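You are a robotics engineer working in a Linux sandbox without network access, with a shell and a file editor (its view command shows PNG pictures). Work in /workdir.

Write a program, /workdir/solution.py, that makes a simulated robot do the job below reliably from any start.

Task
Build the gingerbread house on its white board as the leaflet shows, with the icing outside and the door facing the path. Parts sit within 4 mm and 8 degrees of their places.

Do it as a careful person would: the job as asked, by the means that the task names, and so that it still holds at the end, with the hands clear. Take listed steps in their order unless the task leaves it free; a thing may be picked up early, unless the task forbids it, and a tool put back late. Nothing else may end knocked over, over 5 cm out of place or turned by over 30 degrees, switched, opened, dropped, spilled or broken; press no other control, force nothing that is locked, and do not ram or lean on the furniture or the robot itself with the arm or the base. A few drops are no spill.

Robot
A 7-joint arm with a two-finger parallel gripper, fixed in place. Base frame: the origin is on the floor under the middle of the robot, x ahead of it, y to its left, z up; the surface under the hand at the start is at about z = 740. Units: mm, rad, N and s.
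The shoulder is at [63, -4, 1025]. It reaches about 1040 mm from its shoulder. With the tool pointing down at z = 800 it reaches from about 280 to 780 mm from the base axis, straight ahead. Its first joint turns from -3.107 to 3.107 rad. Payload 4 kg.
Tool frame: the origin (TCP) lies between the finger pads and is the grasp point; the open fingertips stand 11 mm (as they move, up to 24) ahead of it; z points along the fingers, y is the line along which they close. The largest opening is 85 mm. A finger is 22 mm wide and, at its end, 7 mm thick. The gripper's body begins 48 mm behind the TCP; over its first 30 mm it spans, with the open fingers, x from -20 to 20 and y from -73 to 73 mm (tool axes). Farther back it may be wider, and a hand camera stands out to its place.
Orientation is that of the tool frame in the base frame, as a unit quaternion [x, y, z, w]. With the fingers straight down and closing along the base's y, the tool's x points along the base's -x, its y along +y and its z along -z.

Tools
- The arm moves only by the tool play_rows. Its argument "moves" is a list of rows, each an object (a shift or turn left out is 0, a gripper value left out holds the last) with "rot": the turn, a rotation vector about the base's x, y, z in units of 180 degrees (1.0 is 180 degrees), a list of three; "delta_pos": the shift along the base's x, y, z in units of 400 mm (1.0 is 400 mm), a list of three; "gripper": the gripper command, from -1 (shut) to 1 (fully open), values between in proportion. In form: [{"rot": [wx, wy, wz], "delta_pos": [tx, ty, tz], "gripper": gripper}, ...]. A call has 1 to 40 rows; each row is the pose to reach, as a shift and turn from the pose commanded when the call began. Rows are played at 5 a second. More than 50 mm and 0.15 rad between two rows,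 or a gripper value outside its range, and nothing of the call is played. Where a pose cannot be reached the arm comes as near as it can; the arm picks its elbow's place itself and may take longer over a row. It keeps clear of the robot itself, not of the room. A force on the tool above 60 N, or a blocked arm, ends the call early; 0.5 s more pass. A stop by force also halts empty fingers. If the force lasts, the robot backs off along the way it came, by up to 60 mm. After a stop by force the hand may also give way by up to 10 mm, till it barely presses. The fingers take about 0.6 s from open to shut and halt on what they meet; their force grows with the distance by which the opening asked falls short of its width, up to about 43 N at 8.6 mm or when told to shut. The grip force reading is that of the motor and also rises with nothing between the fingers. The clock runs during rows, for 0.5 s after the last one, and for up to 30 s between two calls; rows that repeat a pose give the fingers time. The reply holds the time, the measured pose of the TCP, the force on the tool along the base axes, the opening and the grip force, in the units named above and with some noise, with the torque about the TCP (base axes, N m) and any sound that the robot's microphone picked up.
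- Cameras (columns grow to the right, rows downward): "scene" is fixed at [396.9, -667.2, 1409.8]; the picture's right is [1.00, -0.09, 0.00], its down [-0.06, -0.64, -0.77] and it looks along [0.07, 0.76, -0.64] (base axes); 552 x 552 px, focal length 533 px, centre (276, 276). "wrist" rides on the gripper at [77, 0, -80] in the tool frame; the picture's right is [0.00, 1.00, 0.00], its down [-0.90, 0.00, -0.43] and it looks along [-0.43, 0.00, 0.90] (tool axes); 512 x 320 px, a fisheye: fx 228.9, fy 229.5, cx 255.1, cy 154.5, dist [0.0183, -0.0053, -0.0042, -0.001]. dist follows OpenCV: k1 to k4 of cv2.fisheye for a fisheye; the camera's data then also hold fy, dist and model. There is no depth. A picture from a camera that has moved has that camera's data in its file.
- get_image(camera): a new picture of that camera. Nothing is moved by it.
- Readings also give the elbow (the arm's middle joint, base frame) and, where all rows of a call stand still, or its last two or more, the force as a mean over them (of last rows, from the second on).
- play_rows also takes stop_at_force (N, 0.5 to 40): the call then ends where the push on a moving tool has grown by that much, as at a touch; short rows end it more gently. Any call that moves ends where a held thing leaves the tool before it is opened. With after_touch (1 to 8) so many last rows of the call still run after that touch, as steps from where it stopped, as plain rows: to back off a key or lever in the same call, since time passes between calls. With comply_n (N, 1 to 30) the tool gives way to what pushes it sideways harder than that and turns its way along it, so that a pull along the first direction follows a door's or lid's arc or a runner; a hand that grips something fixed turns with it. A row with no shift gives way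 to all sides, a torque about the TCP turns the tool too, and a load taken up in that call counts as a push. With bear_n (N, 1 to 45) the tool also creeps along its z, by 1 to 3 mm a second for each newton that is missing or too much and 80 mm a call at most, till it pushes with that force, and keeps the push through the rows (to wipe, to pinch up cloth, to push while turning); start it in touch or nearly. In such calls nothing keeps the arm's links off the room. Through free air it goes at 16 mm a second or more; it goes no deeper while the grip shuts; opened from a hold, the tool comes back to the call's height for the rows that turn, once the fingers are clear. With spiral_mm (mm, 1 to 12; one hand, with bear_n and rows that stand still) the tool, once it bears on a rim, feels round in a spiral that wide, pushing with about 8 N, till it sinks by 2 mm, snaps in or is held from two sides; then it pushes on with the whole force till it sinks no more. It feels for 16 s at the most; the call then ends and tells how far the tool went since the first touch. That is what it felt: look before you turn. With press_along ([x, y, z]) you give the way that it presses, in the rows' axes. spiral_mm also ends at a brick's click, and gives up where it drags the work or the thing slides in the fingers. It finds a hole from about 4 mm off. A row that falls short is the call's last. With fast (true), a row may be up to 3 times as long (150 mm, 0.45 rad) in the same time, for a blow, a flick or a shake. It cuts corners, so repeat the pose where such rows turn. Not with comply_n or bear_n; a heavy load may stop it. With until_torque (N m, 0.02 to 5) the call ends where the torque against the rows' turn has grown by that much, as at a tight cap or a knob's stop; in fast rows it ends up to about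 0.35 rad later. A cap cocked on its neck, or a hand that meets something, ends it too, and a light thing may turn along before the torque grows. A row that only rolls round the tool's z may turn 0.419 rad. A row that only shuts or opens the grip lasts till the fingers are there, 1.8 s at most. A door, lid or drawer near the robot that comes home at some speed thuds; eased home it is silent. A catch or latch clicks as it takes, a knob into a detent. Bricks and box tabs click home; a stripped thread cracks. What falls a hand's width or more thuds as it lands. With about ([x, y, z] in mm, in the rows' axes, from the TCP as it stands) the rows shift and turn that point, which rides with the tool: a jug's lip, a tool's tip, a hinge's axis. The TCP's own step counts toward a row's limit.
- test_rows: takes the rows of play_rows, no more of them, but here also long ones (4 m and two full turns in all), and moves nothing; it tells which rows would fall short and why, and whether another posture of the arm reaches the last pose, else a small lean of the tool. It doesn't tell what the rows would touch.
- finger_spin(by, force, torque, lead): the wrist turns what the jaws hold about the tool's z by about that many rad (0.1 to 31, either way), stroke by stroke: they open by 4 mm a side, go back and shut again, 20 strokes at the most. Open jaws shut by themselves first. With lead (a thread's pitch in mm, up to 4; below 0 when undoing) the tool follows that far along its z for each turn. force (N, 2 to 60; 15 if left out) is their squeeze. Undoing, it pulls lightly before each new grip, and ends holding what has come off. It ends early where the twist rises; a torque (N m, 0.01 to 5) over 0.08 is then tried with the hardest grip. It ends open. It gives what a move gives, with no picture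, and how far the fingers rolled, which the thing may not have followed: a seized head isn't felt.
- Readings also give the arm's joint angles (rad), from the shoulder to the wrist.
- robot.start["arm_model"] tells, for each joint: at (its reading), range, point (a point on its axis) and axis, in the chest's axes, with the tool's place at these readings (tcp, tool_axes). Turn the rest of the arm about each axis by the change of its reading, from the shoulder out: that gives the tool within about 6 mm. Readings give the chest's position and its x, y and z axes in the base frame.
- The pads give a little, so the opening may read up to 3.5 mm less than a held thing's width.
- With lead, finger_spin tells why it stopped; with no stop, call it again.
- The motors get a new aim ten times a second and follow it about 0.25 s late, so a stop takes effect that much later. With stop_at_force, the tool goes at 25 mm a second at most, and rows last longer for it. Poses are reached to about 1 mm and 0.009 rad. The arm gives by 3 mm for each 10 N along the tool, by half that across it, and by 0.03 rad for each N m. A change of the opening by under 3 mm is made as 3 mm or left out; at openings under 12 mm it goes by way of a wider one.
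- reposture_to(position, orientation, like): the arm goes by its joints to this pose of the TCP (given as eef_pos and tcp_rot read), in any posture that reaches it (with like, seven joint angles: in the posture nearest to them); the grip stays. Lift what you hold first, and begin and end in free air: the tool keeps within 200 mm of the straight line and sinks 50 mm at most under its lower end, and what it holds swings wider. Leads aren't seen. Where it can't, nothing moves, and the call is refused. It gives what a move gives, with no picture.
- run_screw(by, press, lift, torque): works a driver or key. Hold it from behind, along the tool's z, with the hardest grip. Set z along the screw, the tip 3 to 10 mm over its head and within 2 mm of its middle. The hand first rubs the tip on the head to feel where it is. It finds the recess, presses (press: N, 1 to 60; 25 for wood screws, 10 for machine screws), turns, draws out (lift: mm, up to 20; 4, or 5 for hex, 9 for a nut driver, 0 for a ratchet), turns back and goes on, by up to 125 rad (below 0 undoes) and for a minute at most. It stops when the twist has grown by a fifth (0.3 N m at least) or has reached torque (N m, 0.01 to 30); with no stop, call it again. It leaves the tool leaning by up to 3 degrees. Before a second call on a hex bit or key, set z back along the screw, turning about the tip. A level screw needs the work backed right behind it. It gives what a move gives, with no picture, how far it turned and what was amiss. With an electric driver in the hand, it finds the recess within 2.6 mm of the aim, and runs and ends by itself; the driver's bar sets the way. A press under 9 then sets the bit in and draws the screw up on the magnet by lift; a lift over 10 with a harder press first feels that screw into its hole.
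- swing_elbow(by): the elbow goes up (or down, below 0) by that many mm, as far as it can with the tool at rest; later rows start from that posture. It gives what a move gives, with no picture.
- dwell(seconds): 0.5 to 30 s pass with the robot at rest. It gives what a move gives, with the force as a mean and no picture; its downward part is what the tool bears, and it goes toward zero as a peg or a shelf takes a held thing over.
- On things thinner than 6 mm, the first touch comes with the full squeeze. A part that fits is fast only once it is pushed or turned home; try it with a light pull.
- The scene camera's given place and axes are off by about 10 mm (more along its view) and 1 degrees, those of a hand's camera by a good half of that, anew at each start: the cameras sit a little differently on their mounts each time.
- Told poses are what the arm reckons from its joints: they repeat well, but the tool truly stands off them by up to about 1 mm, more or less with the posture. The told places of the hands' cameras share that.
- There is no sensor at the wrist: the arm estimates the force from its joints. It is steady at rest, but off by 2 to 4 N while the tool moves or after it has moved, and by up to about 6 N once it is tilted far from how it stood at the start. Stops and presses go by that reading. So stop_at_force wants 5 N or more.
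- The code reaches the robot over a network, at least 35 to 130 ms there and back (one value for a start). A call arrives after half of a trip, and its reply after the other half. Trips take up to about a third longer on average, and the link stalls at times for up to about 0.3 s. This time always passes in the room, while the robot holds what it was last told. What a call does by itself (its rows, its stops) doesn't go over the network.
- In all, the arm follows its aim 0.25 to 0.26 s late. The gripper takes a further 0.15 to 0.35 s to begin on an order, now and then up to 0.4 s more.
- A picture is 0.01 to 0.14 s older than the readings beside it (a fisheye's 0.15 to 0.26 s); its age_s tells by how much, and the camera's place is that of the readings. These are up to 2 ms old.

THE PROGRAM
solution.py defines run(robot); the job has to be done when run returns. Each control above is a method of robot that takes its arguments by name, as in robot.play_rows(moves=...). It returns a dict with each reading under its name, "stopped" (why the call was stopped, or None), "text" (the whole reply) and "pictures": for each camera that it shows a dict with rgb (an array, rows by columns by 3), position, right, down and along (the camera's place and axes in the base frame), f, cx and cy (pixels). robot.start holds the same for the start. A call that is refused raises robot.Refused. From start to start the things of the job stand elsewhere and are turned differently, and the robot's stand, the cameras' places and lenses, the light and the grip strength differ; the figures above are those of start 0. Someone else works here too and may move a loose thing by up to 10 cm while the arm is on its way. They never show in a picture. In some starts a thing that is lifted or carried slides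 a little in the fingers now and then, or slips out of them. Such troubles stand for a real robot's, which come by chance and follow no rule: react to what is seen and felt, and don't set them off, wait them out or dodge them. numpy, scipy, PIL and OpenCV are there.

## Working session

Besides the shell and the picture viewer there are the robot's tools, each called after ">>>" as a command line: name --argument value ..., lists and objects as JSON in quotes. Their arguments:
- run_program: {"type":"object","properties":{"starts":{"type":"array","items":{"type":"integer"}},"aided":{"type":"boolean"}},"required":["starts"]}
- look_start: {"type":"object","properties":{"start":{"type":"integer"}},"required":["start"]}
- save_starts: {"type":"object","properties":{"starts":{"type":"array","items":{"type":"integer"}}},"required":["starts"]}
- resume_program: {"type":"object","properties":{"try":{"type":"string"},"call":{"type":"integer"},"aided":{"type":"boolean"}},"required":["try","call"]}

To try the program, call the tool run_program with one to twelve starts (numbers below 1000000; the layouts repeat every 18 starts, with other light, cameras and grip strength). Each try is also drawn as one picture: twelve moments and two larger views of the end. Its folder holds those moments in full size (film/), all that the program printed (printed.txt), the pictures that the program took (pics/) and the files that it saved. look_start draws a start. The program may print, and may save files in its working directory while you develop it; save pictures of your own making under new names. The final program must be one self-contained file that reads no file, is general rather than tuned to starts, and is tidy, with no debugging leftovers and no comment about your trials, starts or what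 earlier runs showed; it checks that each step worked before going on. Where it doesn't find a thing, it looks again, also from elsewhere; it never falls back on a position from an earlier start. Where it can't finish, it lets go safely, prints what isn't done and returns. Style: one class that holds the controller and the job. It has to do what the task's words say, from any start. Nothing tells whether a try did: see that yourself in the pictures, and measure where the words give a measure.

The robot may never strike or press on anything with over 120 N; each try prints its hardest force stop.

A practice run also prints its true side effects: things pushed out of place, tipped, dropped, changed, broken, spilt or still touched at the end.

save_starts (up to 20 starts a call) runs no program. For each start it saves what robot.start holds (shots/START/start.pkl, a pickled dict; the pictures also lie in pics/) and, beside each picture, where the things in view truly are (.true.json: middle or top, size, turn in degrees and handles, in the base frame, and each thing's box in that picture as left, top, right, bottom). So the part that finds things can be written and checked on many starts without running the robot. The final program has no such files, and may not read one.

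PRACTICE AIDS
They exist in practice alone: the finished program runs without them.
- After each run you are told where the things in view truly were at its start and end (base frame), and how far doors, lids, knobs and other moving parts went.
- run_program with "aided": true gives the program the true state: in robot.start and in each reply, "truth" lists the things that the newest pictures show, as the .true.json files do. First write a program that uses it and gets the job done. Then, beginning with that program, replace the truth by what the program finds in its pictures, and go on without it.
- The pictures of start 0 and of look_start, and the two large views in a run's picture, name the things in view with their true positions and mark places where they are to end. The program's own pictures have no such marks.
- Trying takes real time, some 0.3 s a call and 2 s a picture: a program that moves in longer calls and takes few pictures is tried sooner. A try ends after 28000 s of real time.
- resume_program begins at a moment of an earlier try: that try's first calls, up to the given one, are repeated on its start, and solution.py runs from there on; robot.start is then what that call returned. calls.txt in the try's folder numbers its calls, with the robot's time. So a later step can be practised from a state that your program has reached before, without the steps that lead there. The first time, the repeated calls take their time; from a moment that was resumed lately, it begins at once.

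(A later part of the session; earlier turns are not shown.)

```bash
cd /workdir && sed -n 1300,1768p ginger.py
```

```text
                  for part in parts]
        order = min(itertools.permutations(range(len(parts))),
                    key=lambda order: sum(prices[i][j] for i, j in enumerate(order)))
        first = min(range(len(parts)), key=lambda i: (not parts[i].tumbled, prices[i][order[i]]))
        return parts[first], places[order[first]]

    def shifts(self, holder, part, place):
        """Poses of a holder, a little way off and clear of the other things, that bring a part within reach."""
        before, others, found = holder.local, self.obstacles(*self.family(holder)), []
        margin = min(8, gap_to(holder.shape, placed(np.linalg.inv(before), others)) - 1)
        for heading, length, turn in itertools.product(range(90, 271, 30), (20, 40), range(-20, 21, 10)):
            holder.local = pose(*pose(yaw=heading)[:2, 0] * length) @ before @ pose(yaw=turn)
            if all(gap_to(holder.shape, placed(np.linalg.inv(frame), others)) > margin
                   for frame in straight(before, holder.local, 15)):
                for grasp in self.options(part, self.where(part), self.targets(part, self.board, place))[:1]:
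                    found.append((grasp.price + abs(turn) / 2 + length / 5, holder.local))
        holder.local = before
        return [goal for _, goal in sorted(found, key=lambda entry: entry[0])]

    def well_inside(self, spot):
        """Whether a spot lies safely away from the table's edges."""
        front = min(placed(holder.local, holder.shape.corners)[:, 0].min() for holder in self.holders)
        return max(front + 60, 440) <= spot[0] < 840 and -330 <= spot[1] <= 480

    def free_spots(self, part, radius, count=8):
        """Some spots with that much room for a part: on the holders, and on the table away from its edge."""
        def free(spots, *left_out):
            points = self.obstacles(part, *left_out)[:, :2]
            return [spot for spot in spots if np.linalg.norm(points - spot[:2], axis=1).min() > radius + 8]

        table = free(filter(self.well_inside, np.array(box(range(440, 801, 30), range(-330, 481, 30), [TABLE]))))
        table.sort(key=lambda spot: np.linalg.norm(spot - self.where(part)[:3, 3]))
        return table[::len(table) // count + 1] + [
            spot for holder in self.holders
            for spot in free(placed(holder.local, np.array(box([0], (-60, -20, 20, 60), [0]))), holder)]

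    def stands(self, part):
        """Seats in which a part can be gripped anew, in groups: free origins, then standing, then lying."""
        kind = [other for other in self.parts if other.name == part.name]
        origins = [self.origins[other.number] for other in kind if other.number in self.origins]
        yield [(holder, seat @ pose(yaw=yaw)) for holder, seat in origins for yaw in (0, 180)[:1 + part.tumbled]
               if not any(near(self.where(holder) @ seat, self.where(other), 20, 10 if other.tumbled else 181)
                          for other in kind)]
        if part.tumbled:
            spots = self.free_spots(part, part.shape.radius)
            for turns in (part.stands, part.lies):
                yield [(None, pose(*spot, yaw=yaw) @ resting(part.shape, turn, 0))
                       for spot, yaw, turn in itertools.product(spots, range(0, 360, 45), turns)]

    def pinches(self, part, source):
        """Ways to get a finger under a fallen part's edge, the easiest first: the open and the shut hand's pose."""
        others, own, found = self.obstacles(part), placed(source, part.shape.cloud), []
        for edge, angle, skew, spin in itertools.product(part.edges, range(0, 41, 10), range(-50, 51, 25), (0, 180)):
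            under = edge @ pose(pitch=180 * ((source @ edge)[2, 2] > 0))
            hand = pose(yaw=skew) @ pose(y=-12, roll=-90) @ pose(yaw=spin)
            entry = under @ pose(z=3.5, roll=angle) @ pose(z=3 - PINCH / 2) @ hand
            inward = [source @ entry @ pose(z=-back) for back in (0, 15, 30, 45)]
            upward = [pose(z=height) @ inward[0] for height in (15, 40, 65, 90)]
            price = max(map(strain, (inward[0], inward[-1], upward[-1]))) + angle + abs(skew) / 2
            if (np.isfinite(price) and self.room(inward[0], own, PINCH) > 1.5
                    and all(self.room(tool, others, PINCH) > 3 for tool in inward + upward)):
                normal = np.abs(edge[:3, 2])
                found.append(SimpleNamespace(
                    price=price, edge=edge, entry=entry, tool=under @ hand, pads=pose(z=18), width=7, release=18,
                    hover=45, slack=np.r_[2 - 1.7 * normal, 0.5 + 1.5 * normal], rim=True, target=0))
        return sorted(found, key=lambda pinch: pinch.price)

    def landing(self, part, pinch):
        """A tool pose at which a pinched part stands on its far edge, icing up, and the hand can draw back; or None."""
        points, found = self.obstacles(part), []
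        load = SimpleNamespace(shape=part.shape, local=np.linalg.inv(pinch.tool))
        flat, *leans = (resting(part.shape, pose(roll=-slope) @ np.linalg.inv(pinch.edge), 0)
                        for slope in (0, 25, 33, 45))
        for spot, yaw in itertools.product(self.free_spots(part, 45, 60), range(0, 360, 30)):
            frame = pose(*spot, yaw=yaw)
            gap = gap_to(part.shape, placed(np.linalg.inv(frame @ flat), points[points[:, 2] > spot[2] + 3]))
            for rank, lean in enumerate(leans if gap > 8 else []):
                tool = frame @ lean @ pinch.tool
                way = [tool, tool @ pose(z=-45), pose(z=15) @ tool, pose(z=40) @ tool]
                found.append((max(map(strain, way)) + 10 * rank + np.linalg.norm(spot[:2]) / 6 - gap, way))
        for price, way in sorted(found, key=lambda entry: entry[0]):
            if (np.isfinite(price) and all(self.room(tool, points, 46) > 5 for tool in way[:2])
                    and all(self.room(tool, points, 7, load) > 12 for tool in way[2:])):
                return way[0]
        return None

    def drags(self, part):
        """Spots to which a lying part's middle can be slid and where it can be gripped, the nearest first."""
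        points, middle = self.obstacles(part), placed(part.local, part.shape.centre)
        points = points[points[:, 2] > placed(part.local, part.shape.corners)[:, 2].min() + 4]
        headings = [pose(yaw=heading)[:3, 0] for heading in range(0, 360, 15)]
        margin = min(gap_to(part.shape, placed(np.linalg.inv(part.local), points)), 4) - 1.5
        for length in range(15, 241, 15):
            headings = [heading for heading in headings if gap_to(
                part.shape, placed(np.linalg.inv(part.local), points - length * heading)) > margin]
            for heading in sorted(headings, key=lambda heading: heading[:2] @ (middle[:2] - SURVEY[0])):
                goal, spot = pose(*length * heading) @ part.local, middle + length * heading
                if length % 30 == 0 and self.well_inside(spot) and (
                        self.plan(part, [goal], goal, 2 * ROOMY) or self.pinches(part, goal)):
                    yield spot

    def stroke(self, part, spot):
        """The tool poses by which the shut fingers press on a part's middle and take it to a spot, or None."""
        inverse, points, found = np.linalg.inv(part.local), self.obstacles(part), []
        top = placed(part.local, part.shape.centre) + 100 * VERTICAL
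        top[2] -= cast(part.shape, placed(inverse, top), -inverse[None, :3, 2])[0][0]
        shift = (spot - top)[:2]
        for yaw, tilt in itertools.product(range(0, 360, 15), range(-45, 46, 15)):
            tool = pose(*top, yaw=yaw) @ DOWN @ pose(pitch=tilt) @ pose(11 * np.sign(tilt), z=-FINGERTIP)
            way = [pose(z=30) @ tool, tool] + straight(tool, pose(*shift + 10 * unit(shift)) @ tool, 8)
            found.append((max(strain(way[k]) for k in (0, 1, -1)) + abs(tilt), way))
        return next((way for price, way in sorted(found, key=lambda entry: entry[0])
                     if np.isfinite(price) and all(self.room(tool, points, 0) > 3 for tool in way)), None)

    # Handling

    def reach(self, part, grasp):
        """Brings the open fingers round a part; if it wasn't where it was thought to be, finds it anew."""
        self.set_opening(grasp.gap)
        loose = part.parent or part
        if self.approach(loose, lambda: above(self.where(part), grasp.hover) @ grasp.tool):
            if part.parent:
                self.review([self.picture], part)
                self.fit([self.picture], [(part, part.play)], (5, 3, 2))
            tool, clear = (above(self.where(part), height) @ grasp.tool for height in (0, grasp.hover))
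            if self.move(clear) and self.move(tool, 5, stop_at_force=8) and self.check(loose):
                if near(tool, self.where(part) @ grasp.tool, 3, 4):
                    return True
            self.move(clear, 8)
        self.find(loose)
        return False

    def grip(self, part, grasp):
        """Closes the fingers on a part, and sets it straight if it leans; tells whether it is in them."""
        if not self.reach(part, grasp):
            return False
        if part.name == "roof" and not grasp.rim:
            self.set_opening(23)
            frame, self.opening = self.where(part), grasp.grip
            self.play([frame @ pose(z=1.2 * k) @ grasp.tool for k in range(2, 8)])
            part.local = part.local @ pose(z=offset(frame, self.hand.local @ np.linalg.inv(grasp.tool))[2] - 2)
        self.set_opening(grasp.grip)
        if part.parent and self.misplaced(part) and rise(part.seat, part.anchor) < 3.5:
            self.move(self.where(part.parent) @ part.seat @ grasp.tool, 1.5, stop_at_force=15)
            part.local = part.seat
        pinch = grasp.tool @ grasp.pads
        error = offset(pinch, np.linalg.inv(self.where(part)) @ self.hand.local @ grasp.pads)
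        self.say("gripped", part, self.reply["finger_gap"], self.reply["gripper_force"], error)
        error *= [1, 0, 1, 1, 1, 1] if grasp.rim or part.name in ("roof", "stick") else FLAT_SLIDE
        part.parent, part.grasp, part.lifted = self.hand, grasp, False
        part.local = part.anchor = grasp.pads @ np.linalg.inv(pinch @ nudge(error))
        self.check(None)
        part.anchor, part.gripped, part.lifted = part.local, part.local, True
        return part.parent is self.hand

    def take(self, part, grasp, origin):
        """Lifts a part clear of its origin; one that slides too far in the fingers is set down again."""
        if grasp.entry is not None:
            return self.pinch_up(part, grasp)
        if not self.grip(part, grasp):
            return False
        source = self.where(origin[0]) @ origin[1]
        up = source[:3, 2] if source[2, 2] > 0.97 else VERTICAL
        self.move(pose(*up * LIFT) @ self.hand.local, 8)
        if not self.check(None):
            return False
        if part.name == "roof" or grasp.rim:
            part.anchor = part.local
        if (self.where(part) - source)[:3, 3] @ up > LIFT - grasp.spare:
            return True
        if self.sink(part, *origin) or self.put(part, *origin):
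            self.release(part, *origin)
        return False

    def over(self, part, holder, seat, height, aside=0):
        """The tool pose that has the held part some height short of a seat."""
        return above(self.where(holder) @ pose(y=-aside) @ seat, height) @ np.linalg.inv(part.local)

    def sink(self, part, holder, seat):
        """Lowers a held part into a seat, by feel if it has slid, and stirs it on the rim; tells whether it is home."""
        def short():
            return rise(self.where(holder) @ seat, self.where(part))

        for radius in (1, 1.8, None):
            slid = rise(self.hand.local @ part.anchor, self.hand.local @ part.gripped)
            self.move(self.over(part, holder, seat, -1 - slid * (slid > 3)), 1.5, stop_at_force=9)
            if short() > 2.5 or part.name == "stick":
                self.check(holder)
            if part.parent is not self.hand:
                return False
            self.say("sunk", part, offset(self.where(holder) @ seat, self.where(part)), self.reply["force"])
            if short() < 2.5 or short() > part.foot + 2 or radius is None or holder is None:
                return short() < (2.5 if radius and holder else 6)
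            circle = arc(0, 0, radius, 0, 720, 17, squash=0.7)
            self.play([self.over(part, holder, seat @ pose(x, y), short() - 1.5 - 0.2 * k)
                       for k, (x, y) in enumerate(circle)], stop_at_force=16)

    def put(self, part, holder, seat, aside=0):
        """Brings a held part home into a seat, aiming a little to either side if need be; tells whether it is there."""
        for seat in [seat @ pose(y=side * part.play[1]) for side in (0, 1.5, -1.5, 0)]:
            aim = functools.partial(self.over, part, holder, seat, part.foot + 25, aside)
            if not self.approach(holder, aim):
                if part.parent is not self.hand or holder is None or not self.route(aim()):
                    return False
                self.find(holder)
                continue
            if holder is self.board and part.name in ("wall", "door gable", "roof") and any(
                    self.misplaced(other) for other in self.family(holder)[1:]):
                return False
            self.move(self.over(part, holder, seat, part.foot + 25), 1.5)
            if self.move(self.over(part, holder, seat, part.foot + 4), 4, stop_at_force=8) and self.check(holder):
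                self.say("entry", part, offset(self.where(holder) @ seat, self.where(part)))
                self.move(self.over(part, holder, seat, part.foot + 3), 1.5)
                if self.sink(part, holder, seat):
                    return True
            if part.parent is not self.hand:
                return False
            self.move(self.over(part, holder, seat, part.foot + 25), 8)
        return False

    def release(self, part, holder, seat):
        """Lets go of a part in its seat, backs off till the fingers may shut, and looks whether it has stayed."""
        part.lost = placed(self.where(part), part.shape.centre)
        self.settle(part, holder, seat)
        own = placed(self.where(part), part.shape.cloud)
        for height in part.grasp.hover + np.arange(0, 61, 10):
            clear = pose(*way_up(self.where(part)) * height) @ self.hand.local
            if self.room(clear, own, 0) > 15 * part.grasp.rim:
                break
        self.set_opening(part.grasp.release)
        self.move(clear, 10)
        if not (self.check(part.parent or part) and (part.parent is None or self.present(part))):
            self.recover(part, [(holder, seat)])

    def recover(self, part, seats):
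        """Looks for a part that has left the fingers: in these seats, and then wherever it may have fallen."""
        self.set_opening(max(self.opening, part.gap))
        for holder, seat in sorted(seats, key=lambda s: np.linalg.norm((self.where(s[0]) @ s[1])[:3, 3] - part.lost)):
            self.settle(part, holder, seat)
            if part.parent:
                if not (self.viewpoint(self.where(part)[:2, 3], 280, subject=part) and self.check(holder)):
                    self.picture = self.find(holder)
                if self.present(part):
                    return
        self.rummage(part, part.lost)

    def shift(self, holder, part, place):
        """Slides a holder a little, by a part that stands in it, to bring a part or its place within reach."""
        handles = [other for other in self.parts
                   if holder and other.parent is holder and other.name in ("wall", "door gable", "window gable")]
        for goal in self.shifts(holder, part, place) if handles and not holder.shifted else []:
            plans = [(self.plan(handle, [goal @ handle.seat]), handle) for handle in handles]
            plans = sorted((entry for entry in plans if entry[0]), key=lambda entry: entry[0].price)
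            for grasp, handle in plans[:1]:
                self.say("shift", holder, holder.local, goal, handle, grasp.price)
                if self.grip(handle, grasp):
                    way = straight(self.hand.local, goal @ np.linalg.inv(holder.local) @ self.hand.local, 2.5, 1)
                    self.play(way + way[-1:], stop_at_force=25)
                    holder.local, holder.shifted = self.where(handle) @ np.linalg.inv(handle.seat), True
                    self.release(handle, holder, handle.seat)
                return True
        return False

    def carry(self, part, grasp, holder, seat, aside=0):
        """One try at taking a part to a seat; if that fails, the part is left where it came from."""
        self.say("carry", part, grasp.price, grasp.tool, self.where(holder) @ seat)
        origin = (part.parent, part.seat) if part.parent else (None, part.local)
        if part.name == "roof" and not part.tumbled:
            origin = self.tray, np.linalg.inv(self.tray.local) @ part.local
        self.origins.setdefault(part.number, origin)
        seats = [origin]
        if self.take(part, grasp, origin):
            seats.insert(0, (holder, seat @ pose(yaw=part.turns[grasp.target])))
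            for (holder, seat), side_step in zip(seats, (aside, 0)):
                if part.parent is self.hand and self.put(part, holder, seat, side_step):
                    self.release(part, holder, seat)
        if part.parent is self.hand:
            raise RuntimeError(f"the {part.name} goes neither into its place nor back")
        if part.local is None:
            self.recover(part, seats)

    def relay(self, part, place, margin):
        """Moves a part to a seat from which the arm gets on better with it; tells whether there is one."""
        goals = self.targets(part, self.board, place)
        for rank, seats in enumerate(self.stands(part)):
            frames, ways = [self.where(holder) @ seat for holder, seat in seats], []
            for frame, (holder, seat) in zip(frames, seats):
                grasp = len(ways) < 12 and self.plan(part, [frame], margin=margin)
                onward = grasp and self.plan(part, goals, frame)
                if grasp and not onward and part.name == "roof":
                    onward = next(iter(self.pinches(part, frame)), None)
                if onward or (grasp and rank == 0 and part.tumbled):
                    ways.append((grasp.price + getattr(onward, "price", 500), grasp, holder, seat))
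            if ways:
                self.carry(part, *min(ways, key=lambda way: way[0])[1:])
                return True
            goals += frames[:16]
        return False

    def slot_in(self, part):
        """Pinches a leaning part by an edge and takes it back to an origin; tells whether there is a way to do that."""
        pinches, points = self.pinches(part, part.local) if part.parent is None else [], self.obstacles(part)
        for pinch, (holder, seat) in itertools.product(pinches, next(self.stands(part))):
            tools = [above(self.where(holder) @ seat, height) @ pinch.tool for height in (0, 20, 40)]
            if part.name != "roof" and all(
                    np.isfinite(strain(tool)) and self.room(tool, points, pinch.release) > ROOMY for tool in tools):
                self.carry(part, pinch, holder, seat)
                return True
        return False

    def lay_flat(self, part):
        """Pinches a fallen part by an edge and lays it down flat; tells whether there is a way to do that."""
        for pinch in self.pinches(part, part.local)[:12] if part.parent is None else []:
            landing = self.landing(part, pinch)
            if landing is not None:
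                self.say("lay_flat", part, pinch.price, part.local, part.local @ pinch.entry, landing)
                if self.pinch_up(part, pinch):
                    self.set_down(part, landing)
                self.rummage(part, part.lost)
                return True
        return False

    def pinch_up(self, part, pinch):
        """Slips a finger under a part's edge, shuts and lifts it; tells whether it has come along."""
        part.lost, before = placed(part.local, part.shape.centre), pinch.entry @ pose(z=-45)
        part.edges = [edge for edge in part.edges if edge is not pinch.edge]
        self.set_opening(PINCH)
        ready = self.travel(part.local @ before, halt=True) and self.check(part) and self.travel(part.local @ before)
        if not (ready and self.move(part.local @ pinch.entry, 4, stop_at_force=8)):
            self.move(self.hand.local @ pose(z=-45 * ready), 8)
            part.local = None
            return False
        self.set_opening(0)
        self.say("pinched", self.reply["finger_gap"], self.reply["force"])
        self.move(pose(z=90) @ self.hand.local, 5)
        self.say("lifted", self.reply["finger_gap"], self.reply["force"])
        part.parent, part.grasp, part.lifted = self.hand, pinch, False
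        part.local = part.anchor = np.linalg.inv(pinch.tool)
        if not self.check(None):
            return False
        self.fit([self.picture] + self.side_view(), [(part, 2 * pinch.slack)], (10, 7, 4, 2))
        self.say("in hand", offset(part.anchor, part.local))
        part.anchor, part.gripped, part.lifted = part.local, part.local, True
        return True

    def set_down(self, part, landing):
        """Sets a pinched part on its far edge, and draws the lower finger out from under it."""
        self.approach(None, lambda: pose(z=40) @ landing)
        if part.parent is self.hand:
            self.lower()
            self.set_opening(46)
            part.lost = placed(self.where(part), part.shape.centre)
            self.move(self.hand.local @ pose(z=-45), 5, stop_at_force=10)

    def drag(self, part):
        """Slides a fallen part into the open under the fingertips; tells whether there is a way to do that."""
        for spot in itertools.islice(self.drags(part), 12) if part.parent is None and part.local[2, 2] < 0.7 else ():
            if self.stroke(part, spot):
                for _ in range(4):
                    way = self.stroke(part, spot)
                    if way and np.linalg.norm((placed(part.local, part.shape.centre) - spot)[:2]) > 8:
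                        self.say("drag", part, part.local, spot, way[1])
                        self.slide(way)
                        self.rummage(part, spot)
                return True
        return False

    def slide(self, way):
        """Sets the shut fingers down at the start of a stroke, and follows it with a light push."""
        self.set_opening(0)
        if self.travel(way[0]):
            self.move(way[1], 3, stop_at_force=6)
            self.play(way[1:2] * 4 + way[1:], bear_n=6, press_along=[0, 0, -1])
            self.say("slid", self.reply["force"], offset(way[-1], self.hand.local))
            self.move(pose(z=30) @ self.hand.local, 8)

    # The job

    def install(self, part, place, aside):
        """One try at taking a part to its place, or at bringing the two within the arm's reach."""
        for margin in (ROOMY, TIGHT)[:1 + part.tumbled]:
            grasp = self.plan(part, self.targets(part, self.board, place), margin=margin)
            if grasp:
                self.carry(part, grasp, self.board, place, aside)
            if (grasp or self.shift(part.parent, part, place) or (part.name == "roof" and self.lay_flat(part))
                    or self.relay(part, place, margin) or self.slot_in(part) or self.lay_flat(part)):
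                return
        if not (self.drag(part) or self.plan(part, [self.where(part)]) and self.shift(self.board, part, place)):
            raise RuntimeError(f"the arm can't take the {part.name} to its place")

    def straighten(self):
        """Sets right the parts on the board that lean or aren't right down."""
        for _ in range(3):
            for part in self.family(self.board)[1:]:
                grasp = self.misplaced(part) and self.plan(part, [self.board.local @ part.seat])
                if grasp:
                    self.say("straighten", part, offset(part.seat, part.anchor), grasp.price)
                    if self.grip(part, grasp):
                        if rise(self.board.local @ part.seat, self.where(part)) > 3.5:
                            self.move(self.over(part, self.board, part.seat, part.foot + 3), 1.5, stop_at_force=15)
                            self.sink(part, self.board, part.seat)
                        self.release(part, self.board, part.seat)
                    elif part.local is None:
                        self.recover(part, [(self.board, part.seat)])

    def carry_out(self, name, places, aside):
        """Does one step of the leaflet."""
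        for _ in range(7 * len(places) + 1):
            self.straighten()
            kind = [part for part in self.parts if part.name == name]
            taken = [part.seat[:3, 3] for part in kind if part.parent is self.board]
            free = [place for place in places if not any(np.allclose(place[:3, 3], spot) for spot in taken)]
            if not free:
                return
            self.install(*self.easiest([part for part in kind if part.parent is not self.board], free), aside)
        raise RuntimeError(f"the {name} doesn't get to its place")

    def inspect(self):
        """Looks the house over from above and from the side; tells whether all is as it should be."""
        if not (self.viewpoint(placed(self.board.local, np.array([0, -30, 0])), 300) and self.check(self.board)):
            self.picture = self.find(self.board)
        pictures, doubtful = [self.picture] + self.side_view(), []
        for part in self.parts:
            self.review(pictures, part)
            share = self.support(pictures, part, [part.seat @ pose(*step) for step in 10 * np.eye(3)])
            self.say("inspect", part, share)
            if share < 0.4 and part.name in ("roof", "chimney", "tree", "stick"):
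                doubtful.append(part)
        for part in doubtful:
            part.lost = placed(self.where(part), part.shape.centre)
            self.recover(part, [(self.board, part.seat)])
        return not self.undone()

    def undone(self):
        return [part.name for part in self.parts
                if part.parent is not self.board or part.lost is not None or self.misplaced(part)]

    def let_go(self):
        """Sets a held part down on a free spot, far from the table's edge in case it topples, and goes up."""
        part = self.held()
        if part:
            hand, middle = self.hand.local, placed(self.where(part), part.shape.centre)
            middle[2] = self.underside(hand, self.reply["finger_gap"], part) - 40
            spots = self.free_spots(part, part.shape.radius)
            for spot in sorted(spots, key=lambda spot: np.linalg.norm((spot[:2] - [640, 0]) * [4, 1])):
                if self.travel(pose(*spot - middle) @ hand) or self.reply["stopped"]:
                    break
            self.lower()
            self.set_opening(part.gap + 17)
            part.parent = part.local = None
        self.move(raised(self.hand.local, max(1000 - self.hand.local[2, 3], 30)), 15, stop_at_force=15)

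    def build(self):
        try:
            if self.rack.local is None:
                self.survey()
            for _ in range(3):
                for step in STEPS:
                    self.carry_out(*step)
                if self.inspect():
                    break
        except Exception as reason:
            print(f"Stopped: {reason}.")
            self.let_go()
        print("Not done: " + ", ".join(self.undone()) + "." if self.undone() else "The house is built.")


def run(robot):
    HouseBuilder(robot).build()
```

```bash
cd /workdir && cat dev.py && cat ed.py && cat mkfinal.py && cat summ.py && ls runs | tail -20 && ls runs/057 | head -30
```

```text
import ginger,pickle,traceback,sys,time,copy,os,json,glob
import numpy as np
from ginger import *
from truth import NAMES,tpose
np.set_printoptions(suppress=True,precision=2,linewidth=200)
def p6(T): return np.r_[T[:3,3],Rotation.from_matrix(T[:3,:3]).as_euler('xyz',degrees=True)]
class Counted:
    def __init__(s,robot): s._r=robot; s.n=0; s.start=robot.start; s.Refused=robot.Refused
    def __getattr__(s,k):
        f=getattr(s._r,k)
        def g(**kw):
            s.n+=1; o=f(**kw)
            for line in o.get('text','').split('\n'):
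                if any(w in line.lower() for w in('sound','heard','thud','click','crack','left','slip')) : print('   TEXT',s.n,line[:200])
            return o
        return g
class Dev(HouseBuilder):
    def __init__(s,robot):
        s.cfg=json.load(open('/workdir/sabotage.json')) if os.path.exists('/workdir/sabotage.json') else {}; s.hit=set(); s.rng=np.random.default_rng()
        s.log=[];s.truth=None;s.t0=time.time();s.last={}
        super().__init__(Counted(robot))
    def state(s):
        return [(None if t.parent is None else getattr(t.parent,'number',-1),t.local) for t in s.things],{k:(e.local,e.white) for k,e in s.eyes.items()},s.bias.copy(),s.pinch.local,s.opening,[(t.seat,t.anchor) for t in s.things],{k:(getattr(h,'number',None),l) for k,(h,l) in s.origins.items()}
    def look(s,camera='wrist'):
        o=s.robot.get_image(camera=camera); d=o['pictures'][camera]
        f=sys._getframe(1); h=s.held()
        while f.f_code.co_name=='check': f=f.f_back
        pic=s.develop(camera,d)
        d=dict(d); d['rgb']=np.asarray(d['rgb'],np.uint8)
        s.log.append(dict(tag=f.f_code.co_name,call=s.robot.n,camera=camera,data=d,truth=o.get('truth'),reply={k:v for k,v in s.reply.items() if k not in('pictures','truth')},state=s.state(),lifted=getattr(h,'lifted',False)))
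        if camera=='wrist' or f.f_code.co_name!='side_view': print(f"#{len(s.log)-1} c{s.robot.n} t={s.reply['clock']:.0f} {f.f_code.co_name} {camera} real={time.time()-s.t0:.0f} q={np.array(s.reply['joint angles']).round(1)}")
        for t in camera=='wrist' and o.get('truth') or []:
            n=NAMES.get(t['name'])
            if n is None: continue
            c=[x for x in s.things if x.name==n and s.where(x) is not None]
            if not c or n=='leaflet': continue
            x=min(c,key=lambda x:np.linalg.norm(placed(s.where(x),x.shape.centre)-t['centre']))
            e=placed(s.where(x),x.shape.centre)-t['centre']
            if x is h or np.linalg.norm(e)>4 and np.linalg.norm(e-s.last.get(x.number,0))>2: print('     TRUTH',n,t['centre'],t['yaw'],t['tilt'],'mine-true',e.round(1))
            s.last[x.number]=e
        return pic
    def put(s,part,holder,seat,aside=0):
        cfg=s.cfg
        if holder is s.board and part.name in cfg.get('kinds',[]) and part.number not in s.hit:
            s.hit.add(part.number)
            a=s.rng.uniform(0,6.28); r=s.rng.uniform(0,cfg.get('side',0)); h=s.rng.uniform(50,75)
            s.say('SABOTAGE',part,r,h)
            s.move(pose(z=h)@s.hand.local,20)
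            if r>.1: s.move(pose(r*np.cos(a),r*np.sin(a))@s.hand.local,20)
            o=s.opening; s.set_opening(min(part.grasp.gap+8,85)); s.move(pose(z=15)@s.hand.local,20); s.set_opening(o)
            s.check(None)
            if part.parent is not s.hand: return False
        return super().put(part,holder,seat,aside)
    def sink(s,part,holder,seat):
        if holder is s.board and part.name in s.cfg.get('over',[]) and part.name not in s.hit and (s.rng.random()<.5 or any(p.name==part.name and p.parent is s.board for p in s.parts) or sum(p.name==part.name for p in s.parts)==1):
            s.hit.add(part.name)
            h=s.rng.uniform(15,45); s.say('SABOTAGE over',part,h)
            s.move(s.over(part,holder,seat,part.foot+h),20)
            o=s.opening; s.set_opening(part.grasp.width+4); s.set_opening(o)
            s.check(None)
            if part.parent is not s.hand: return False
        return super().sink(part,holder,seat)
    def grasps(s,part):
        for g in super().grasps(part):
            if part.name=='stick' and s.cfg.get('lean') and g.price>70 and abs(g.tool[2,1])>.1: g.price-=120
            yield g
    def carry_out(s,name,places,aside):
        super().carry_out(name,places,aside)
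        if name==s.cfg.get('until'): raise RuntimeError('enough')
    def say(s,*w):
        o=[]
        for x in w:
            if isinstance(x,SimpleNamespace): o.append(x.name)
            elif isinstance(x,np.ndarray) and x.shape==(4,4): o.append(str(p6(x)))
            elif isinstance(x,np.ndarray) and x.shape==(6,): o.append(str(np.r_[x[:3],np.degrees(x[3:])]))
            elif isinstance(x,float): o.append(f'{x:.2f}')
            elif isinstance(x,list): o.append(str(np.array(x)))
            else: o.append(str(x).replace('\n',' | '))
        print('  ',*o)
def run(robot):
    out=sys.stdout; sys.stdout=open('dev.txt','w',buffering=1)
    b=Dev(robot)
    if robot.start['clock']>1:
        r,i=json.load(open('/workdir/resume.json'))
        e=pickle.load(open(f'/workdir/runs/{r}/log.pkl','rb'))[i]
        th,eyes,b.bias,b.pinch.local,b.opening,more,orig=e['state']; b.origins={k:(None if h is None else b.things[h],l) for k,(h,l) in orig.items()}; b.robot.n=e['call']
        for t,(p,l),(t.seat,t.anchor) in zip(b.things,th,more): t.parent=None if p is None else b.hand if p==-1 else b.things[p]; t.local=l
        for k,(l,w) in eyes.items(): b.eyes[k].local=l; b.eyes[k].white=w
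        for t in b.parts: t.lifted=True; t.tumbled=t.parent is None and t.number in b.origins
    try:
        if os.path.exists('/workdir/hook.py'): exec(open('/workdir/hook.py').read(),dict(globals(),b=b,robot=b.robot))
        else: b.build()
    except Exception: traceback.print_exc(file=sys.stdout); b.look()
    b.look('scene')
    pickle.dump(b.log,open('log.pkl','wb'))
    sys.stdout.flush(); sys.stdout=out
    print(*[l for l in open('dev.txt').read().split('\n') if l[:1] not in '# '][-3:])
class Ed:
    def __init__(s,f='ginger.py'): s.f=f; s.s=open(f).read()
    def rep(s,a,b,n=1):
        assert s.s.count(a)==n,(s.s.count(a),a)
        s.s=s.s.replace(a,b)
    def between(s,a,b,new):
        i=s.s.index(a); j=s.s.index(b,i) if b else len(s.s)
        s.s=s.s[:i]+new+s.s[j:]
    def __enter__(s): return s
    def __exit__(s,t,*a):
        if t is None: open(s.f,'w').write(s.s)
import re,ast,sys
s=open('ginger.py').read()
s=s.replace('''    def say(self, *words):
        pass

''','')
s=s.replace('''            if self.rack.local is None:
                self.survey()
''','''            self.survey()
''')
s=re.sub(r'\n *self\.say\(.*\)(?=\n)','',s)
assert 'say(' not in s
t=ast.parse(s)
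out=sys.argv[1] if len(sys.argv)>1 else 'final.py'
open(out,'w').write(s)
print(out,len(s.split('\n')),'lines; too long:',[i+1 for i,l in enumerate(s.split('\n')) if len(l)>120])
# unused locals / names
for f in ast.walk(t):
    if isinstance(f,ast.FunctionDef):
        st={n.id for n in ast.walk(f) if isinstance(n,ast.Name) and isinstance(n.ctx,ast.Store)}|{a.arg for a in f.args.args}
        ld={n.id for n in ast.walk(f) if isinstance(n,ast.Name) and isinstance(n.ctx,ast.Load)}
        u=st-ld-{'_','self'}
        if u: print('unused in',f.name,u)
        if len(re.findall(r'\b'+f.name+r'\b',s))<2 and f.name not in('run','__init__'): print('never called',f.name)
for n in t.body:
    if isinstance(n,ast.Assign):
        for x in ast.walk(n.targets[0]):
            if isinstance(x,ast.Name) and len(re.findall(r'\b'+x.id+r'\b',s))<2: print('unused const',x.id)
import sys,glob,re
for f in sorted(glob.glob(f'runs/{int(sys.argv[1]):03d}_start*/dev.txt'),key=lambda f:int(re.findall(r'start(\d+)',f)[0])):
    if len(sys.argv)>2 and re.findall(r'start(\d+)',f)[0] not in sys.argv[2].split(','): continue
    print('==',f); out=[]
    for l in open(f):
        w=l.split(); n=re.findall(r'-?\d+\.?\d*(?:e[-+]\d+)?',l)
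        if not w: continue
        if w[0]=='SABOTAGE': out.append('\n  DROP '+l.split('SABOTAGE')[1].rsplit(' ',2)[0].strip()+':')
        elif w[0]=='tumbled': out.append('T(none)' if 'None' in l else 'T('+','.join(str(round(float(x))) for x in n[:6])+')')
        elif w[0]=='carry' and out: out.append('c%d'%float(n[0]))
        elif w[0] in('pinched','lay_flat','shift','drag','straighten','dropped','unwind'): out.append(w[0])
        elif w[0]=='no': out.append('noroute')
        elif w[0]=='short' and 'None' not in l: out.append('STOP')
        elif w[0] in('Stopped:','The','Traceback'): out.append('\n  '+l.strip())
    print(*out)
050_start107
051_start0
051_start1
051_start11
051_start14
051_start16
051_start3
051_start5
051_start8
052_start33
053_start33
054_start33
055_start9
056_start11
057_start1
057_start13
057_start16
057_start2
057_start3
057_start5ls: cannot access 'runs/057': No such file or directory
```

```bash
cd /workdir && cat t73.py | head -60; cat addcase.py | head -40; cat sh.py; cat dbg.py
```

```text
from t69 import *
EXTRA={22:[564,402,766,-38,1,-83],39:[627,-45,778,-133,0,-5],54:[451,60,764,-178,-9,-39],56:[450,155,800,123,0,-99],58:[586,-16,797,130,0,-10],102:[636,-44,779,-127,0,0]}
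def st(i):
    d=pickle.load(open(f'fallen/{i}.pkl','rb')); b=blank(0); b.say=lambda *a:None
    e=d['groups'][-1][-1]; restore(b,e); part=b.things[d['k']]; part.parent=None; part.tumbled=True
    part.local=pose(*EXTRA[i]) if i in EXTRA else d['true']
    b.origins={k:(None if h is None else b.things[h],l) for k,(h,l) in e['state'][6].items()}
    step=[s for s in STEPS if s[0]==part.name][0]
    taken=[p.seat[:3,3] for p in b.parts if p.parent is b.board and p.name==part.name]
    return b,part,[p for p in step[1] if not any(np.allclose(p[:3,3],t) for t in taken)]
def chain(b,part,places):
    out=[]
    def carry(part,grasp,holder,seat,aside=0):
        out.append(getattr(holder,'name','table')+('^' if grasp.entry is not None else '*' if grasp.rim else '')+'%d'%grasp.price)
        b.settle(part,holder,seat@pose(yaw=part.turns[grasp.target]))
    def shift(holder,part,place):
        if holder is None or getattr(holder,'shifted',True) or not b.shifts(holder,part,place) or not any(o.parent is holder and o.name in("wall","door gable","window gable") for o in b.parts): return False
        holder.local=b.shifts(holder,part,place)[0]; holder.shifted=True; out.append('shift '+holder.name); return True
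    def pinch_up(part,pinch): b.p=pinch; return True
    def set_down(part,landing):
        f=landing@np.linalg.inv(b.p.tool); low=placed(f,part.shape.corners)[:,2].min(); c=placed(f,part.shape.centre)
        n=b.p.edge[:3,2]; w=f[:3,:3]@n; R=Rotation.align_vectors([[0,0,np.sign(w[2])]],[w])[0].as_matrix(); T=np.eye(4); T[:3,:3]=R@f[:3,:3]
        part.local=pose(*c[:2])@resting(part.shape,T,low); out.append('flat'+str(c[:2].round()))
    def slide(way):
        d=(way[-1]-way[1])[:2,3]; d-=10*unit(d); out.append('drag%s'%d.round()); part.local=pose(*d)@part.local
    b.carry,b.shift,b.pinch_up,b.set_down,b.rummage,b.slide=carry,shift,pinch_up,set_down,lambda *a:None,slide; t=time.time()
    try:
        for _ in range(6):
            b.install(part,min(places,key=lambda p:getattr(b.plan(part,b.targets(part,b.board,p)),'price',500)),0)
            if part.parent is b.board: break
        ok='ok' if part.parent is b.board else 'loop'
    except RuntimeError: ok='stuck'
    return ok,out,'%.0fs'%(time.time()-t)
if __name__=='__main__':
  for i in eval(sys.argv[1]):
    b,part,places=st(i); print(i,part.name,p6(part.local).round().astype(int),*chain(b,part,places),flush=True)
# addcase.py RUN START first_case_number : saves each rummage group of a run as a case
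from dbg import *
import os
def add(run,start,n,idx,k,spot,true=None):
    L=load(run,start); pickle.dump(dict(k=k,spot=np.array(spot,float),groups=[[L[i] for i in idx]],true=true),open(f'fallen/{n}.pkl','wb'))
import sys,glob
from PIL import Image,ImageDraw
def sheet(files,out,cols,w=512):
    ims=[]
    for f in files:
        im=Image.open(f).convert('RGB')
        if im.height>400: im=im.crop((20,90,532,410))
        im=im.resize((w,int(im.height*w/im.width))); ImageDraw.Draw(im).text((4,4),f.split('/')[1][4:]+' '+f.split('/')[-1],fill=(255,255,0)); ims.append(im)
    rows=[ims[i:i+cols] for i in range(0,len(ims),cols)]
    S=Image.new('RGB',(w*cols,sum(max(i.height for i in r) for r in rows))); y=0
    for r in rows:
        for k,i in enumerate(r): S.paste(i,(k*w,y))
        y+=max(i.height for i in r)
    S.save(out)
def pics(run,cam='wrist'): return sorted(glob.glob(f'runs/{run}/pics/*_{cam}.png'))
import pickle,glob,sys
from ginger import *
import ginger
from truth import *
np.set_printoptions(suppress=True,precision=2,linewidth=200)
def p6(T): return np.r_[T[:3,3],Rotation.from_matrix(T[:3,:3]).as_euler('xyz',degrees=True)]
def o6(x): return np.r_[x[:3],np.degrees(x[3:])]
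def draw(m,pic,things=None,s=3,crop=None,reach=2):
    im=np.clip(pic.rgb[...,::-1]*200,0,255).astype(np.uint8); im=cv2.resize(im,None,fx=s,fy=s,interpolation=cv2.INTER_CUBIC)
    if things is None: things=[t for t in m.things if m.where(t) is not None]
    k=m.marks(pic,things,reach) if things else None
    if k is not None:
        met=(k.merit*(np.abs(k.spot)<1)).max(1)>0.2
        for p,tr,ok in zip(k.pixels,k.trust,met):
            cv2.circle(im,tuple((((p+.5)*s-.5)*16).astype(int)),int(16*1.2),(255,0,0) if not ok else (0,255,255) if tr<1 else (0,200,0),-1,cv2.LINE_AA,4)
    if crop: im=im[int(crop[1]*s):int(crop[3]*s),int(crop[0]*s):int(crop[2]*s)]
    return im
def sheet(ims,nc,name='v/a.png'):
    H=max(i.shape[0] for i in ims);W=max(i.shape[1] for i in ims)
    ims=[np.pad(i,((0,H-i.shape[0]),(0,W-i.shape[1]),(0,0))) for i in ims]
    while len(ims)%nc: ims.append(ims[0]*0)
    cv2.imwrite(name,np.vstack([np.hstack(ims[i:i+nc]) for i in range(0,len(ims),nc)]))
class R: pass
class Q(HouseBuilder):
    def say(s,*w):
        o=[]
        for x in w:
            if isinstance(x,SimpleNamespace): o.append(x.name)
            elif isinstance(x,np.ndarray) and x.shape==(4,4): o.append(str(p6(x)))
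            elif isinstance(x,np.ndarray) and x.shape==(6,): o.append(str(o6(x)))
            elif isinstance(x,float): o.append(f'{x:.2f}')
            elif isinstance(x,list): o.append(str(np.array(x)))
            else: o.append(str(x))
        print('  ',*o)
def blank(s=0):
    r=R(); r.start=pickle.load(open(f'/workdir/shots/{s}/start.pkl','rb')); return Q(r)
def world(s,truth=True):
    m=blank(s); T=layout(s)
    if truth:
        for t in m.things:
            if t.parent is None and t.name in T: t.local=T[t.name].pop(0)
    m.p0={k:m.develop(k,v) for k,v in m.robot.start['pictures'].items()}
    return m
def load(run,start=None):
    return pickle.load(open(glob.glob(f"/workdir/runs/{run:03d}_start{start if start is not None else chr(42)}/log.pkl")[0],"rb"))
def restore(m,e,state=True):
    m.note(e['reply'])
    th,eyes,mount=e['state'][:3]
    if state:
        for t,(p,l) in zip(m.things,th):
            t.parent=None if p is None else m.hand if p==-1 else m.things[p]; t.local=l
        for k,(l,w) in eyes.items(): m.eyes[k].local=l; m.eyes[k].white=w
    if state and len(e['state'])>5:
        m.bias=mount.copy()
        for t,(t.seat,t.anchor) in zip(m.things,e['state'][5]): pass
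    elif state:
        for t in m.things: t.seat=t.anchor=t.local
    if state and len(e['state'])>3: m.pinch.local,m.opening=e['state'][3:5]
    return m.develop(e['camera'],e['data'])
def show(run,start,idx,nc=2,s=2,over=True,crop=None):
    L=load(run,start); m=blank(0); ims=[]
    for i in idx:
        p=restore(m,L[i]); ims.append(draw(m,p,None if over else [],s=s,crop=crop)); cv2.putText(ims[-1],str(i),(5,25),0,.8,(0,255,255),2)
    sheet(ims,nc)
if __name__=='__main__':
    a=sys.argv; idx=[int(x) for x in a[3].split(',')]
    show(int(a[1]),int(a[2]),idx,nc=2 if len(idx)<=4 else 3,s=2 if len(idx)<=4 else 1.25,over=len(a)<5)
```

```bash
cd /workdir && grep -h "present" runs/04[0-9]_*/dev.txt runs/05*_*/dev.txt 2>/dev/null | awk '{n=NF; for(i=1;i<=NF;i++) if ($i ~ /^\[/) {k=i; break}; name=$2; print name, $(k-2), $(k-1)}' | sort -k2 -n | head -60; echo; grep -h "present" runs/04[0-9]_*/dev.txt runs/05*_*/dev.txt | wc -l
```

```text
window 0.02 0.36
window 0.02 0.36
door 0.03 0.34
window 0.03 0.35
window 0.03 0.35
window 0.05 0.38
window 0.05 0.79
wall 0.06 0.63
door 0.07 0.36
wall 0.09 0.59
wall 0.09 0.62
roof 0.10 0.30
wall 0.10 0.63
wall 0.10 0.64
roof 0.11 0.30
roof 0.12 0.43
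window 0.12 0.76
window 0.13 0.41
roof 0.14 0.29
roof 0.14 0.45
wall 0.14 0.36
wall 0.14 0.61
window 0.14 0.36
window 0.14 0.66
door 0.15 0.19
window 0.15 0.71
wall 0.16 0.66
window 0.16 0.42
wall 0.17 0.63
window 0.17 0.77
roof 0.18 0.45
door 0.19 0.50
wall 0.19 0.48
window 0.19 0.36
window 0.19 0.59
door 0.20 0.39
wall 0.20 0.43
roof 0.22 0.52
window 0.22 0.39
wall 0.23 0.64
door 0.24 0.38
door 0.25 0.43
tree 0.25 0.58
wall 0.25 0.34
wall 0.26 0.33
tree 0.27 0.39
roof 0.28 0.48
window 0.28 0.37
roof 0.29 0.50
wall 0.29 0.52
door 0.30 0.55
tree 0.30 0.39
door 0.31 0.37
door 0.31 0.46
wall 0.32 0.40
window 0.32 0.73
window 0.33 0.41
door 0.34 0.36
door 0.36 0.51
window 0.37 0.43

212
```

```bash
cd /workdir && python summ.py 57; ls fallen | sort -n | tail -5; cat t69.py | head -30
```

```text
== runs/057_start1/dev.txt

  DROP window gable: dropped T(629,455,765,0,0,-84) 
  Stopped: the arm can't take the window gable to its place.
== runs/057_start2/dev.txt

  DROP window gable: dropped T(586,438,766,0,0,-76) c11 c1 
  DROP wall: dropped T(450,391,766,0,0,-77) c1 STOP c29 
  DROP wall: dropped T(466,397,765,0,0,-76) c3 c0 
  DROP door gable: dropped c0 
  Stopped: enough.
== runs/057_start3/dev.txt

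  DROP window gable: dropped T(706,431,765,0,0,-83) c45 c1 
  DROP wall: dropped T(517,393,765,0,0,-83) c1 c28 
  DROP wall: dropped c28 c22 
  DROP door gable: dropped T(673,438,765,1,0,-83) c31 
  Stopped: enough.
== runs/057_start5/dev.txt
shift c45 
  DROP window gable: dropped T(756,413,743,-90,-2,-100) c95 c79 STOP STOP STOP STOP STOP c3 
  DROP wall: dropped c3 c27 
  DROP wall: dropped c27 c16 
  DROP door gable: dropped T(619,401,766,0,0,-92) c11 STOP 
  Stopped: enough.
== runs/057_start13/dev.txt

  DROP window gable: dropped c2 STOP c2 STOP c2 c2 c2 c2 c2 
  Stopped: the window gable doesn't get to its place.
== runs/057_start16/dev.txt
shift c17 
  DROP window gable: dropped c16 straighten c3 
  DROP wall: dropped c3 STOP c3 STOP c3 dropped T(511,309,760,-89,0,-89) drag T(511,302,760,-90,0,-89) drag T(511,302,760,-89,0,-89) drag T(511,302,760,-89,0,-89) drag T(511,302,760,-90,0,-89) drag T(511,301,760,-90,0,-89) drag T(511,251,760,-90,1,-89) drag T(510,204,757,-90,15,-87) c96 c16 straighten c27 
  DROP wall: dropped c27 c1 
  DROP door gable: dropped T(650,316,760,-90,1,-92) c78 T(649,315,761,-90,0,-92) c78 STOP c72 STOP c71 STOP c72 c72 c72 STOP 
  Stopped: the door gable doesn't get to its place.
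128.pkl
129.pkl
130.pkl
131.pkl
132.pkl
from dbg import *
import time,os
def prep(d,gi,b):
    g=d['groups'][gi]; restore(b,g[-1]); part=b.things[d['k']]
    pics=[restore(b,e,False) for e in g]; part.parent=part.local=None; part.tumbled=True
    if g[-1]['camera']=='scene':
        eye=b.eyes['scene']
        for spread,reaches in (([2,2,2,.1,.1,.1],(3,2)),([10,10,15,1,1,1],(24,14,8,4,2,2))):
            if b.fit(pics[-1:],[(eye,spread)],reaches)[0]>.62: break
            eye.local=np.eye(4)
        else: pics.pop()
    return part,pics
def err(part,T,true):
    if true is None: return 'nolabel'
    c=part.shape.centre; d=np.linalg.norm(placed(T,c)-placed(true,c)); a=np.degrees(np.linalg.norm(offset(true,T)[3:]))
    if part.name=='stick': a=np.degrees(np.arccos(min(T[:3,2]@true[:3,2],1)))
    return ('ok ' if d<5 and a<8 else 'DIFF ')+'%.0f %.0f'%(d,a)
if __name__=='__main__':
  for i in eval(sys.argv[1]):
    if not os.path.exists(f'fallen/{i}.pkl'): continue
    d=pickle.load(open(f'fallen/{i}.pkl','rb')); b=blank(0); out={}
    b.say=lambda *w:out.__setitem__(w[0],w); t=time.time()
    part,pics=prep(d,0,b); sure=b.search_tumbled(pics,part,d['spot']); _,_,_,merit,share,T=out['tumbled']
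    part.local=None; tr=[b.traces(p,part) for p in pics]
    cov=[cv2.remap(m,project(p,placed(T,part.shape.tinted))[None].astype(np.float32),None,1).mean() for m,p in zip(tr,pics)]
    print(i,part.name[:6],'SURE' if sure else 'no','%.2f %.2f'%(merit,share),np.round(cov,1),err(part,T,d['true']),p6(T).round().astype(int) if 'ok' not in err(part,T,d['true']) else '','%.0fs'%(time.time()-t),flush=True)
```

```bash
cd /workdir && grep -H "present" runs/0[3-5][0-9]_*/dev.txt 2>/dev/null | awk '{for(i=1;i<=NF;i++) if ($i ~ /^\[/) {k=i; break}; s=$(k-2); l=$(k-1); if (s+l>0.95 && (s<0.62 || s+l<1.25)) print $1,$3, s, l}' | sort -k3 -n | head -60
```

```text
runs/057_start13/dev.txt: window 0.32 0.73
runs/051_start16/dev.txt: window 0.39 0.83
runs/057_start16/dev.txt: wall 0.40 0.61
runs/057_start16/dev.txt: wall 0.45 0.59
runs/057_start16/dev.txt: window 0.45 0.61
runs/057_start5/dev.txt: window 0.47 0.49
runs/038_start8/dev.txt: window 0.54 0.74
runs/032_start57/dev.txt: stick 0.55 0.90
runs/032_start50/dev.txt: stick 0.57 0.92
runs/032_start61/dev.txt: door 0.57 0.69
runs/032_start55/dev.txt: stick 0.58 0.91
runs/049_start10/dev.txt: door 0.58 0.67
runs/032_start53/dev.txt: stick 0.59 0.86
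runs/035_start0/dev.txt: door 0.60 0.71
runs/045_start89/dev.txt: wall 0.60 0.90
runs/051_start14/dev.txt: door 0.60 0.79
runs/051_start8/dev.txt: window 0.60 0.91
runs/038_start11/dev.txt: stick 0.61 0.87
runs/052_start33/dev.txt: tree 0.69 0.55
runs/032_start57/dev.txt: tree 0.78 0.43
```

```bash
cd /workdir && grep -n -B12 -A14 "present window gable 0.39" runs/051_start16/dev.txt | cut -c1-190; echo ------; grep -n -B8 -A8 "present window gable 0.47" runs/057_start5/dev.txt | cut -c1-190
```

```text
57-   dropped window gable
58-#19 c53 t=119 recover wrist real=122 q=[ 0.4  0.8  0.5  1.1 -0.6  1.3 -1.7]
59-   choose window gable [0.27 0.32 0.27 0.5  0.3  0.28 0.38] True [ 1.21  0.66  4.11 -4.58 -3.38  0.73]
60-   choose door gable [nan] False [-0.09  0.94  0.02  0.4  -0.02  0.02]
61-   track rack 0.76 0.66 [-0.2  -0.3  -0.55  0.08  0.04 -0.09]
62-   side 0.79 [-2.67  5.02 11.98  0.7   0.18  0.12]
63-   choose window gable [0.39 0.28 0.23 0.61 0.25 0.21 0.24] True [-10.41   1.95   5.47   1.33   5.47  -0.13]
64-   choose door gable [0.68] False [-0.01  0.48 -0.21  0.31 -0.11  0.36]
65-   choose wall [0.67] False [-0.18 -0.4  -0.08 -0.18 -0.01 -0.73]
66-   choose wall [0.68] False [ 0.03 -0.14 -0.15 -0.32  0.07 -0.04]
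67-   choose tree [nan] False [ 0.22 -0.04 -0.11 -1.01  0.07 -0.17]
68-   choose tree [0.61] False [ 0.04 -0.22 -0.18 -0.7   0.02  0.01]
69:   present window gable 0.39 0.83 [-9.45  2.84  8.74 -3.1   1.99  0.28]
70-   carry window gable 54.01 [  4.1   -0.   101.28 180.    20.    -0.  ] [652.69 -75.05 760.05   0.01   0.03  15.07]
71-#21 c56 t=123 approach wrist real=130 q=[ 0.3  1.1  0.3  0.4 -0.7  1.6 -1.8]
72-   choose window gable [0.57 0.1  0.07 0.32 0.11 0.1  0.1 ] False [-0.06  2.39  0.06  1.83  0.05  1.03]
73-   choose tree [nan] False [ 0.18  0.09 -0.08 -0.24  0.04  0.02]
74-   track rack 0.58 0.77 [-0.01 -0.22 -0.21  0.08 -0.01 -0.01]
75-   choose window gable [0.57 0.1  0.07 0.32 0.11 0.1  0.1 ] False [-0.06  2.39  0.06  1.83  0.05  1.03]
76-#22 c59 t=128 reach wrist real=135 q=[ 0.4  1.1  0.3  0.7 -0.7  1.4 -1.6]
77-   choose window gable [0.56 0.09 0.06 0.09 0.1  0.11 0.11] False [-0.1   2.6   0.01  2.1  -0.11  0.88]
78-   choose wall [0.55 0.63 0.37 0.35 0.36] False [-0.18 -0.05 -2.73  0.38  0.06 -0.06]
79-   choose tree [nan] False [ 0.15 -0.01 -0.05 -0.06  0.01  0.02]
80-   track rack 0.62 0.85 [ 0.25 -0.07  0.16  0.06 -0.09  0.01]
81-   gripped window gable 6.60 43.00 [ 0.13 -0.04 -0.27  1.49 -0.21 -1.76]
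82-#23 c61 t=130 grip wrist real=140 q=[ 0.4  1.1  0.3  0.7 -0.7  1.4 -1.6]
83-#24 c63 t=132 take wrist real=143 q=[ 0.4  1.1  0.3  0.6 -0.7  1.4 -1.7]
------
60-   track rack 0.67 0.78 [ 0.57 -0.34 -0.69 -0.35  0.04  0.63]
61-   side 0.84 [ 10.82   1.91 -19.37  -0.87   0.56  -0.64]
62-   choose window gable [0.14 0.16 0.14 0.15 0.15 0.12 0.15] False [-2.55  0.66 -4.18  0.31  4.29  0.49]
63-   choose door gable [0.83] False [ 0.18  0.16 -0.08 -0.03  0.13  0.35]
64-   choose wall [0.65] False [-0.53 -0.55 -0.14 -0.5  -0.11 -0.78]
65-   choose wall [0.69] False [ 0.04 -0.33 -0.03 -0.5   0.13 -0.27]
66-   choose tree [nan] False [-0.95  0.28 -0.03 -0.17 -0.14 -0.25]
67-   choose tree [nan] False [-0.25 -0.29  0.03 -0.09 -0.04 -0.18]
68:   present window gable 0.47 0.49 [-0.01  0.4  -0.01 -1.74  0.02  0.34]
69-#21 c56 t=127 recover wrist real=152 q=[-0.1  0.6 -0.1  1.3 -0.2  1.2 -1.5]
70-   choose window gable [0.09 0.08 0.07 0.09 0.08 0.06 0.13] False [-5.4  -0.37 10.79 -0.87  8.99  0.03]
71-   track board 0.74 0.52 [-0.94 -0.45  0.41  0.07  0.09 -0.06]
72-   side 0.83 [ 11.38   1.28 -19.88  -0.9    0.53  -0.62]
73-   choose window gable [0.1  0.1  0.06 0.12 0.1  0.11 0.11] False [ 0.06 -0.61 -3.37 -5.52 -3.69  0.15]
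74-   present window gable 0.13 0.41 [-0.07 -0.05  0.03  0.41 -0.04 -0.04]
75-#23 c60 t=134 rummage wrist real=159 q=[-0.1  0.7 -0.1  1.2 -0.5  1.2 -1.6]
76-#24 c64 t=153 rummage wrist real=171 q=[ 0.9  0.8 -0.7  1.1  1.   1.5  1.3]
```

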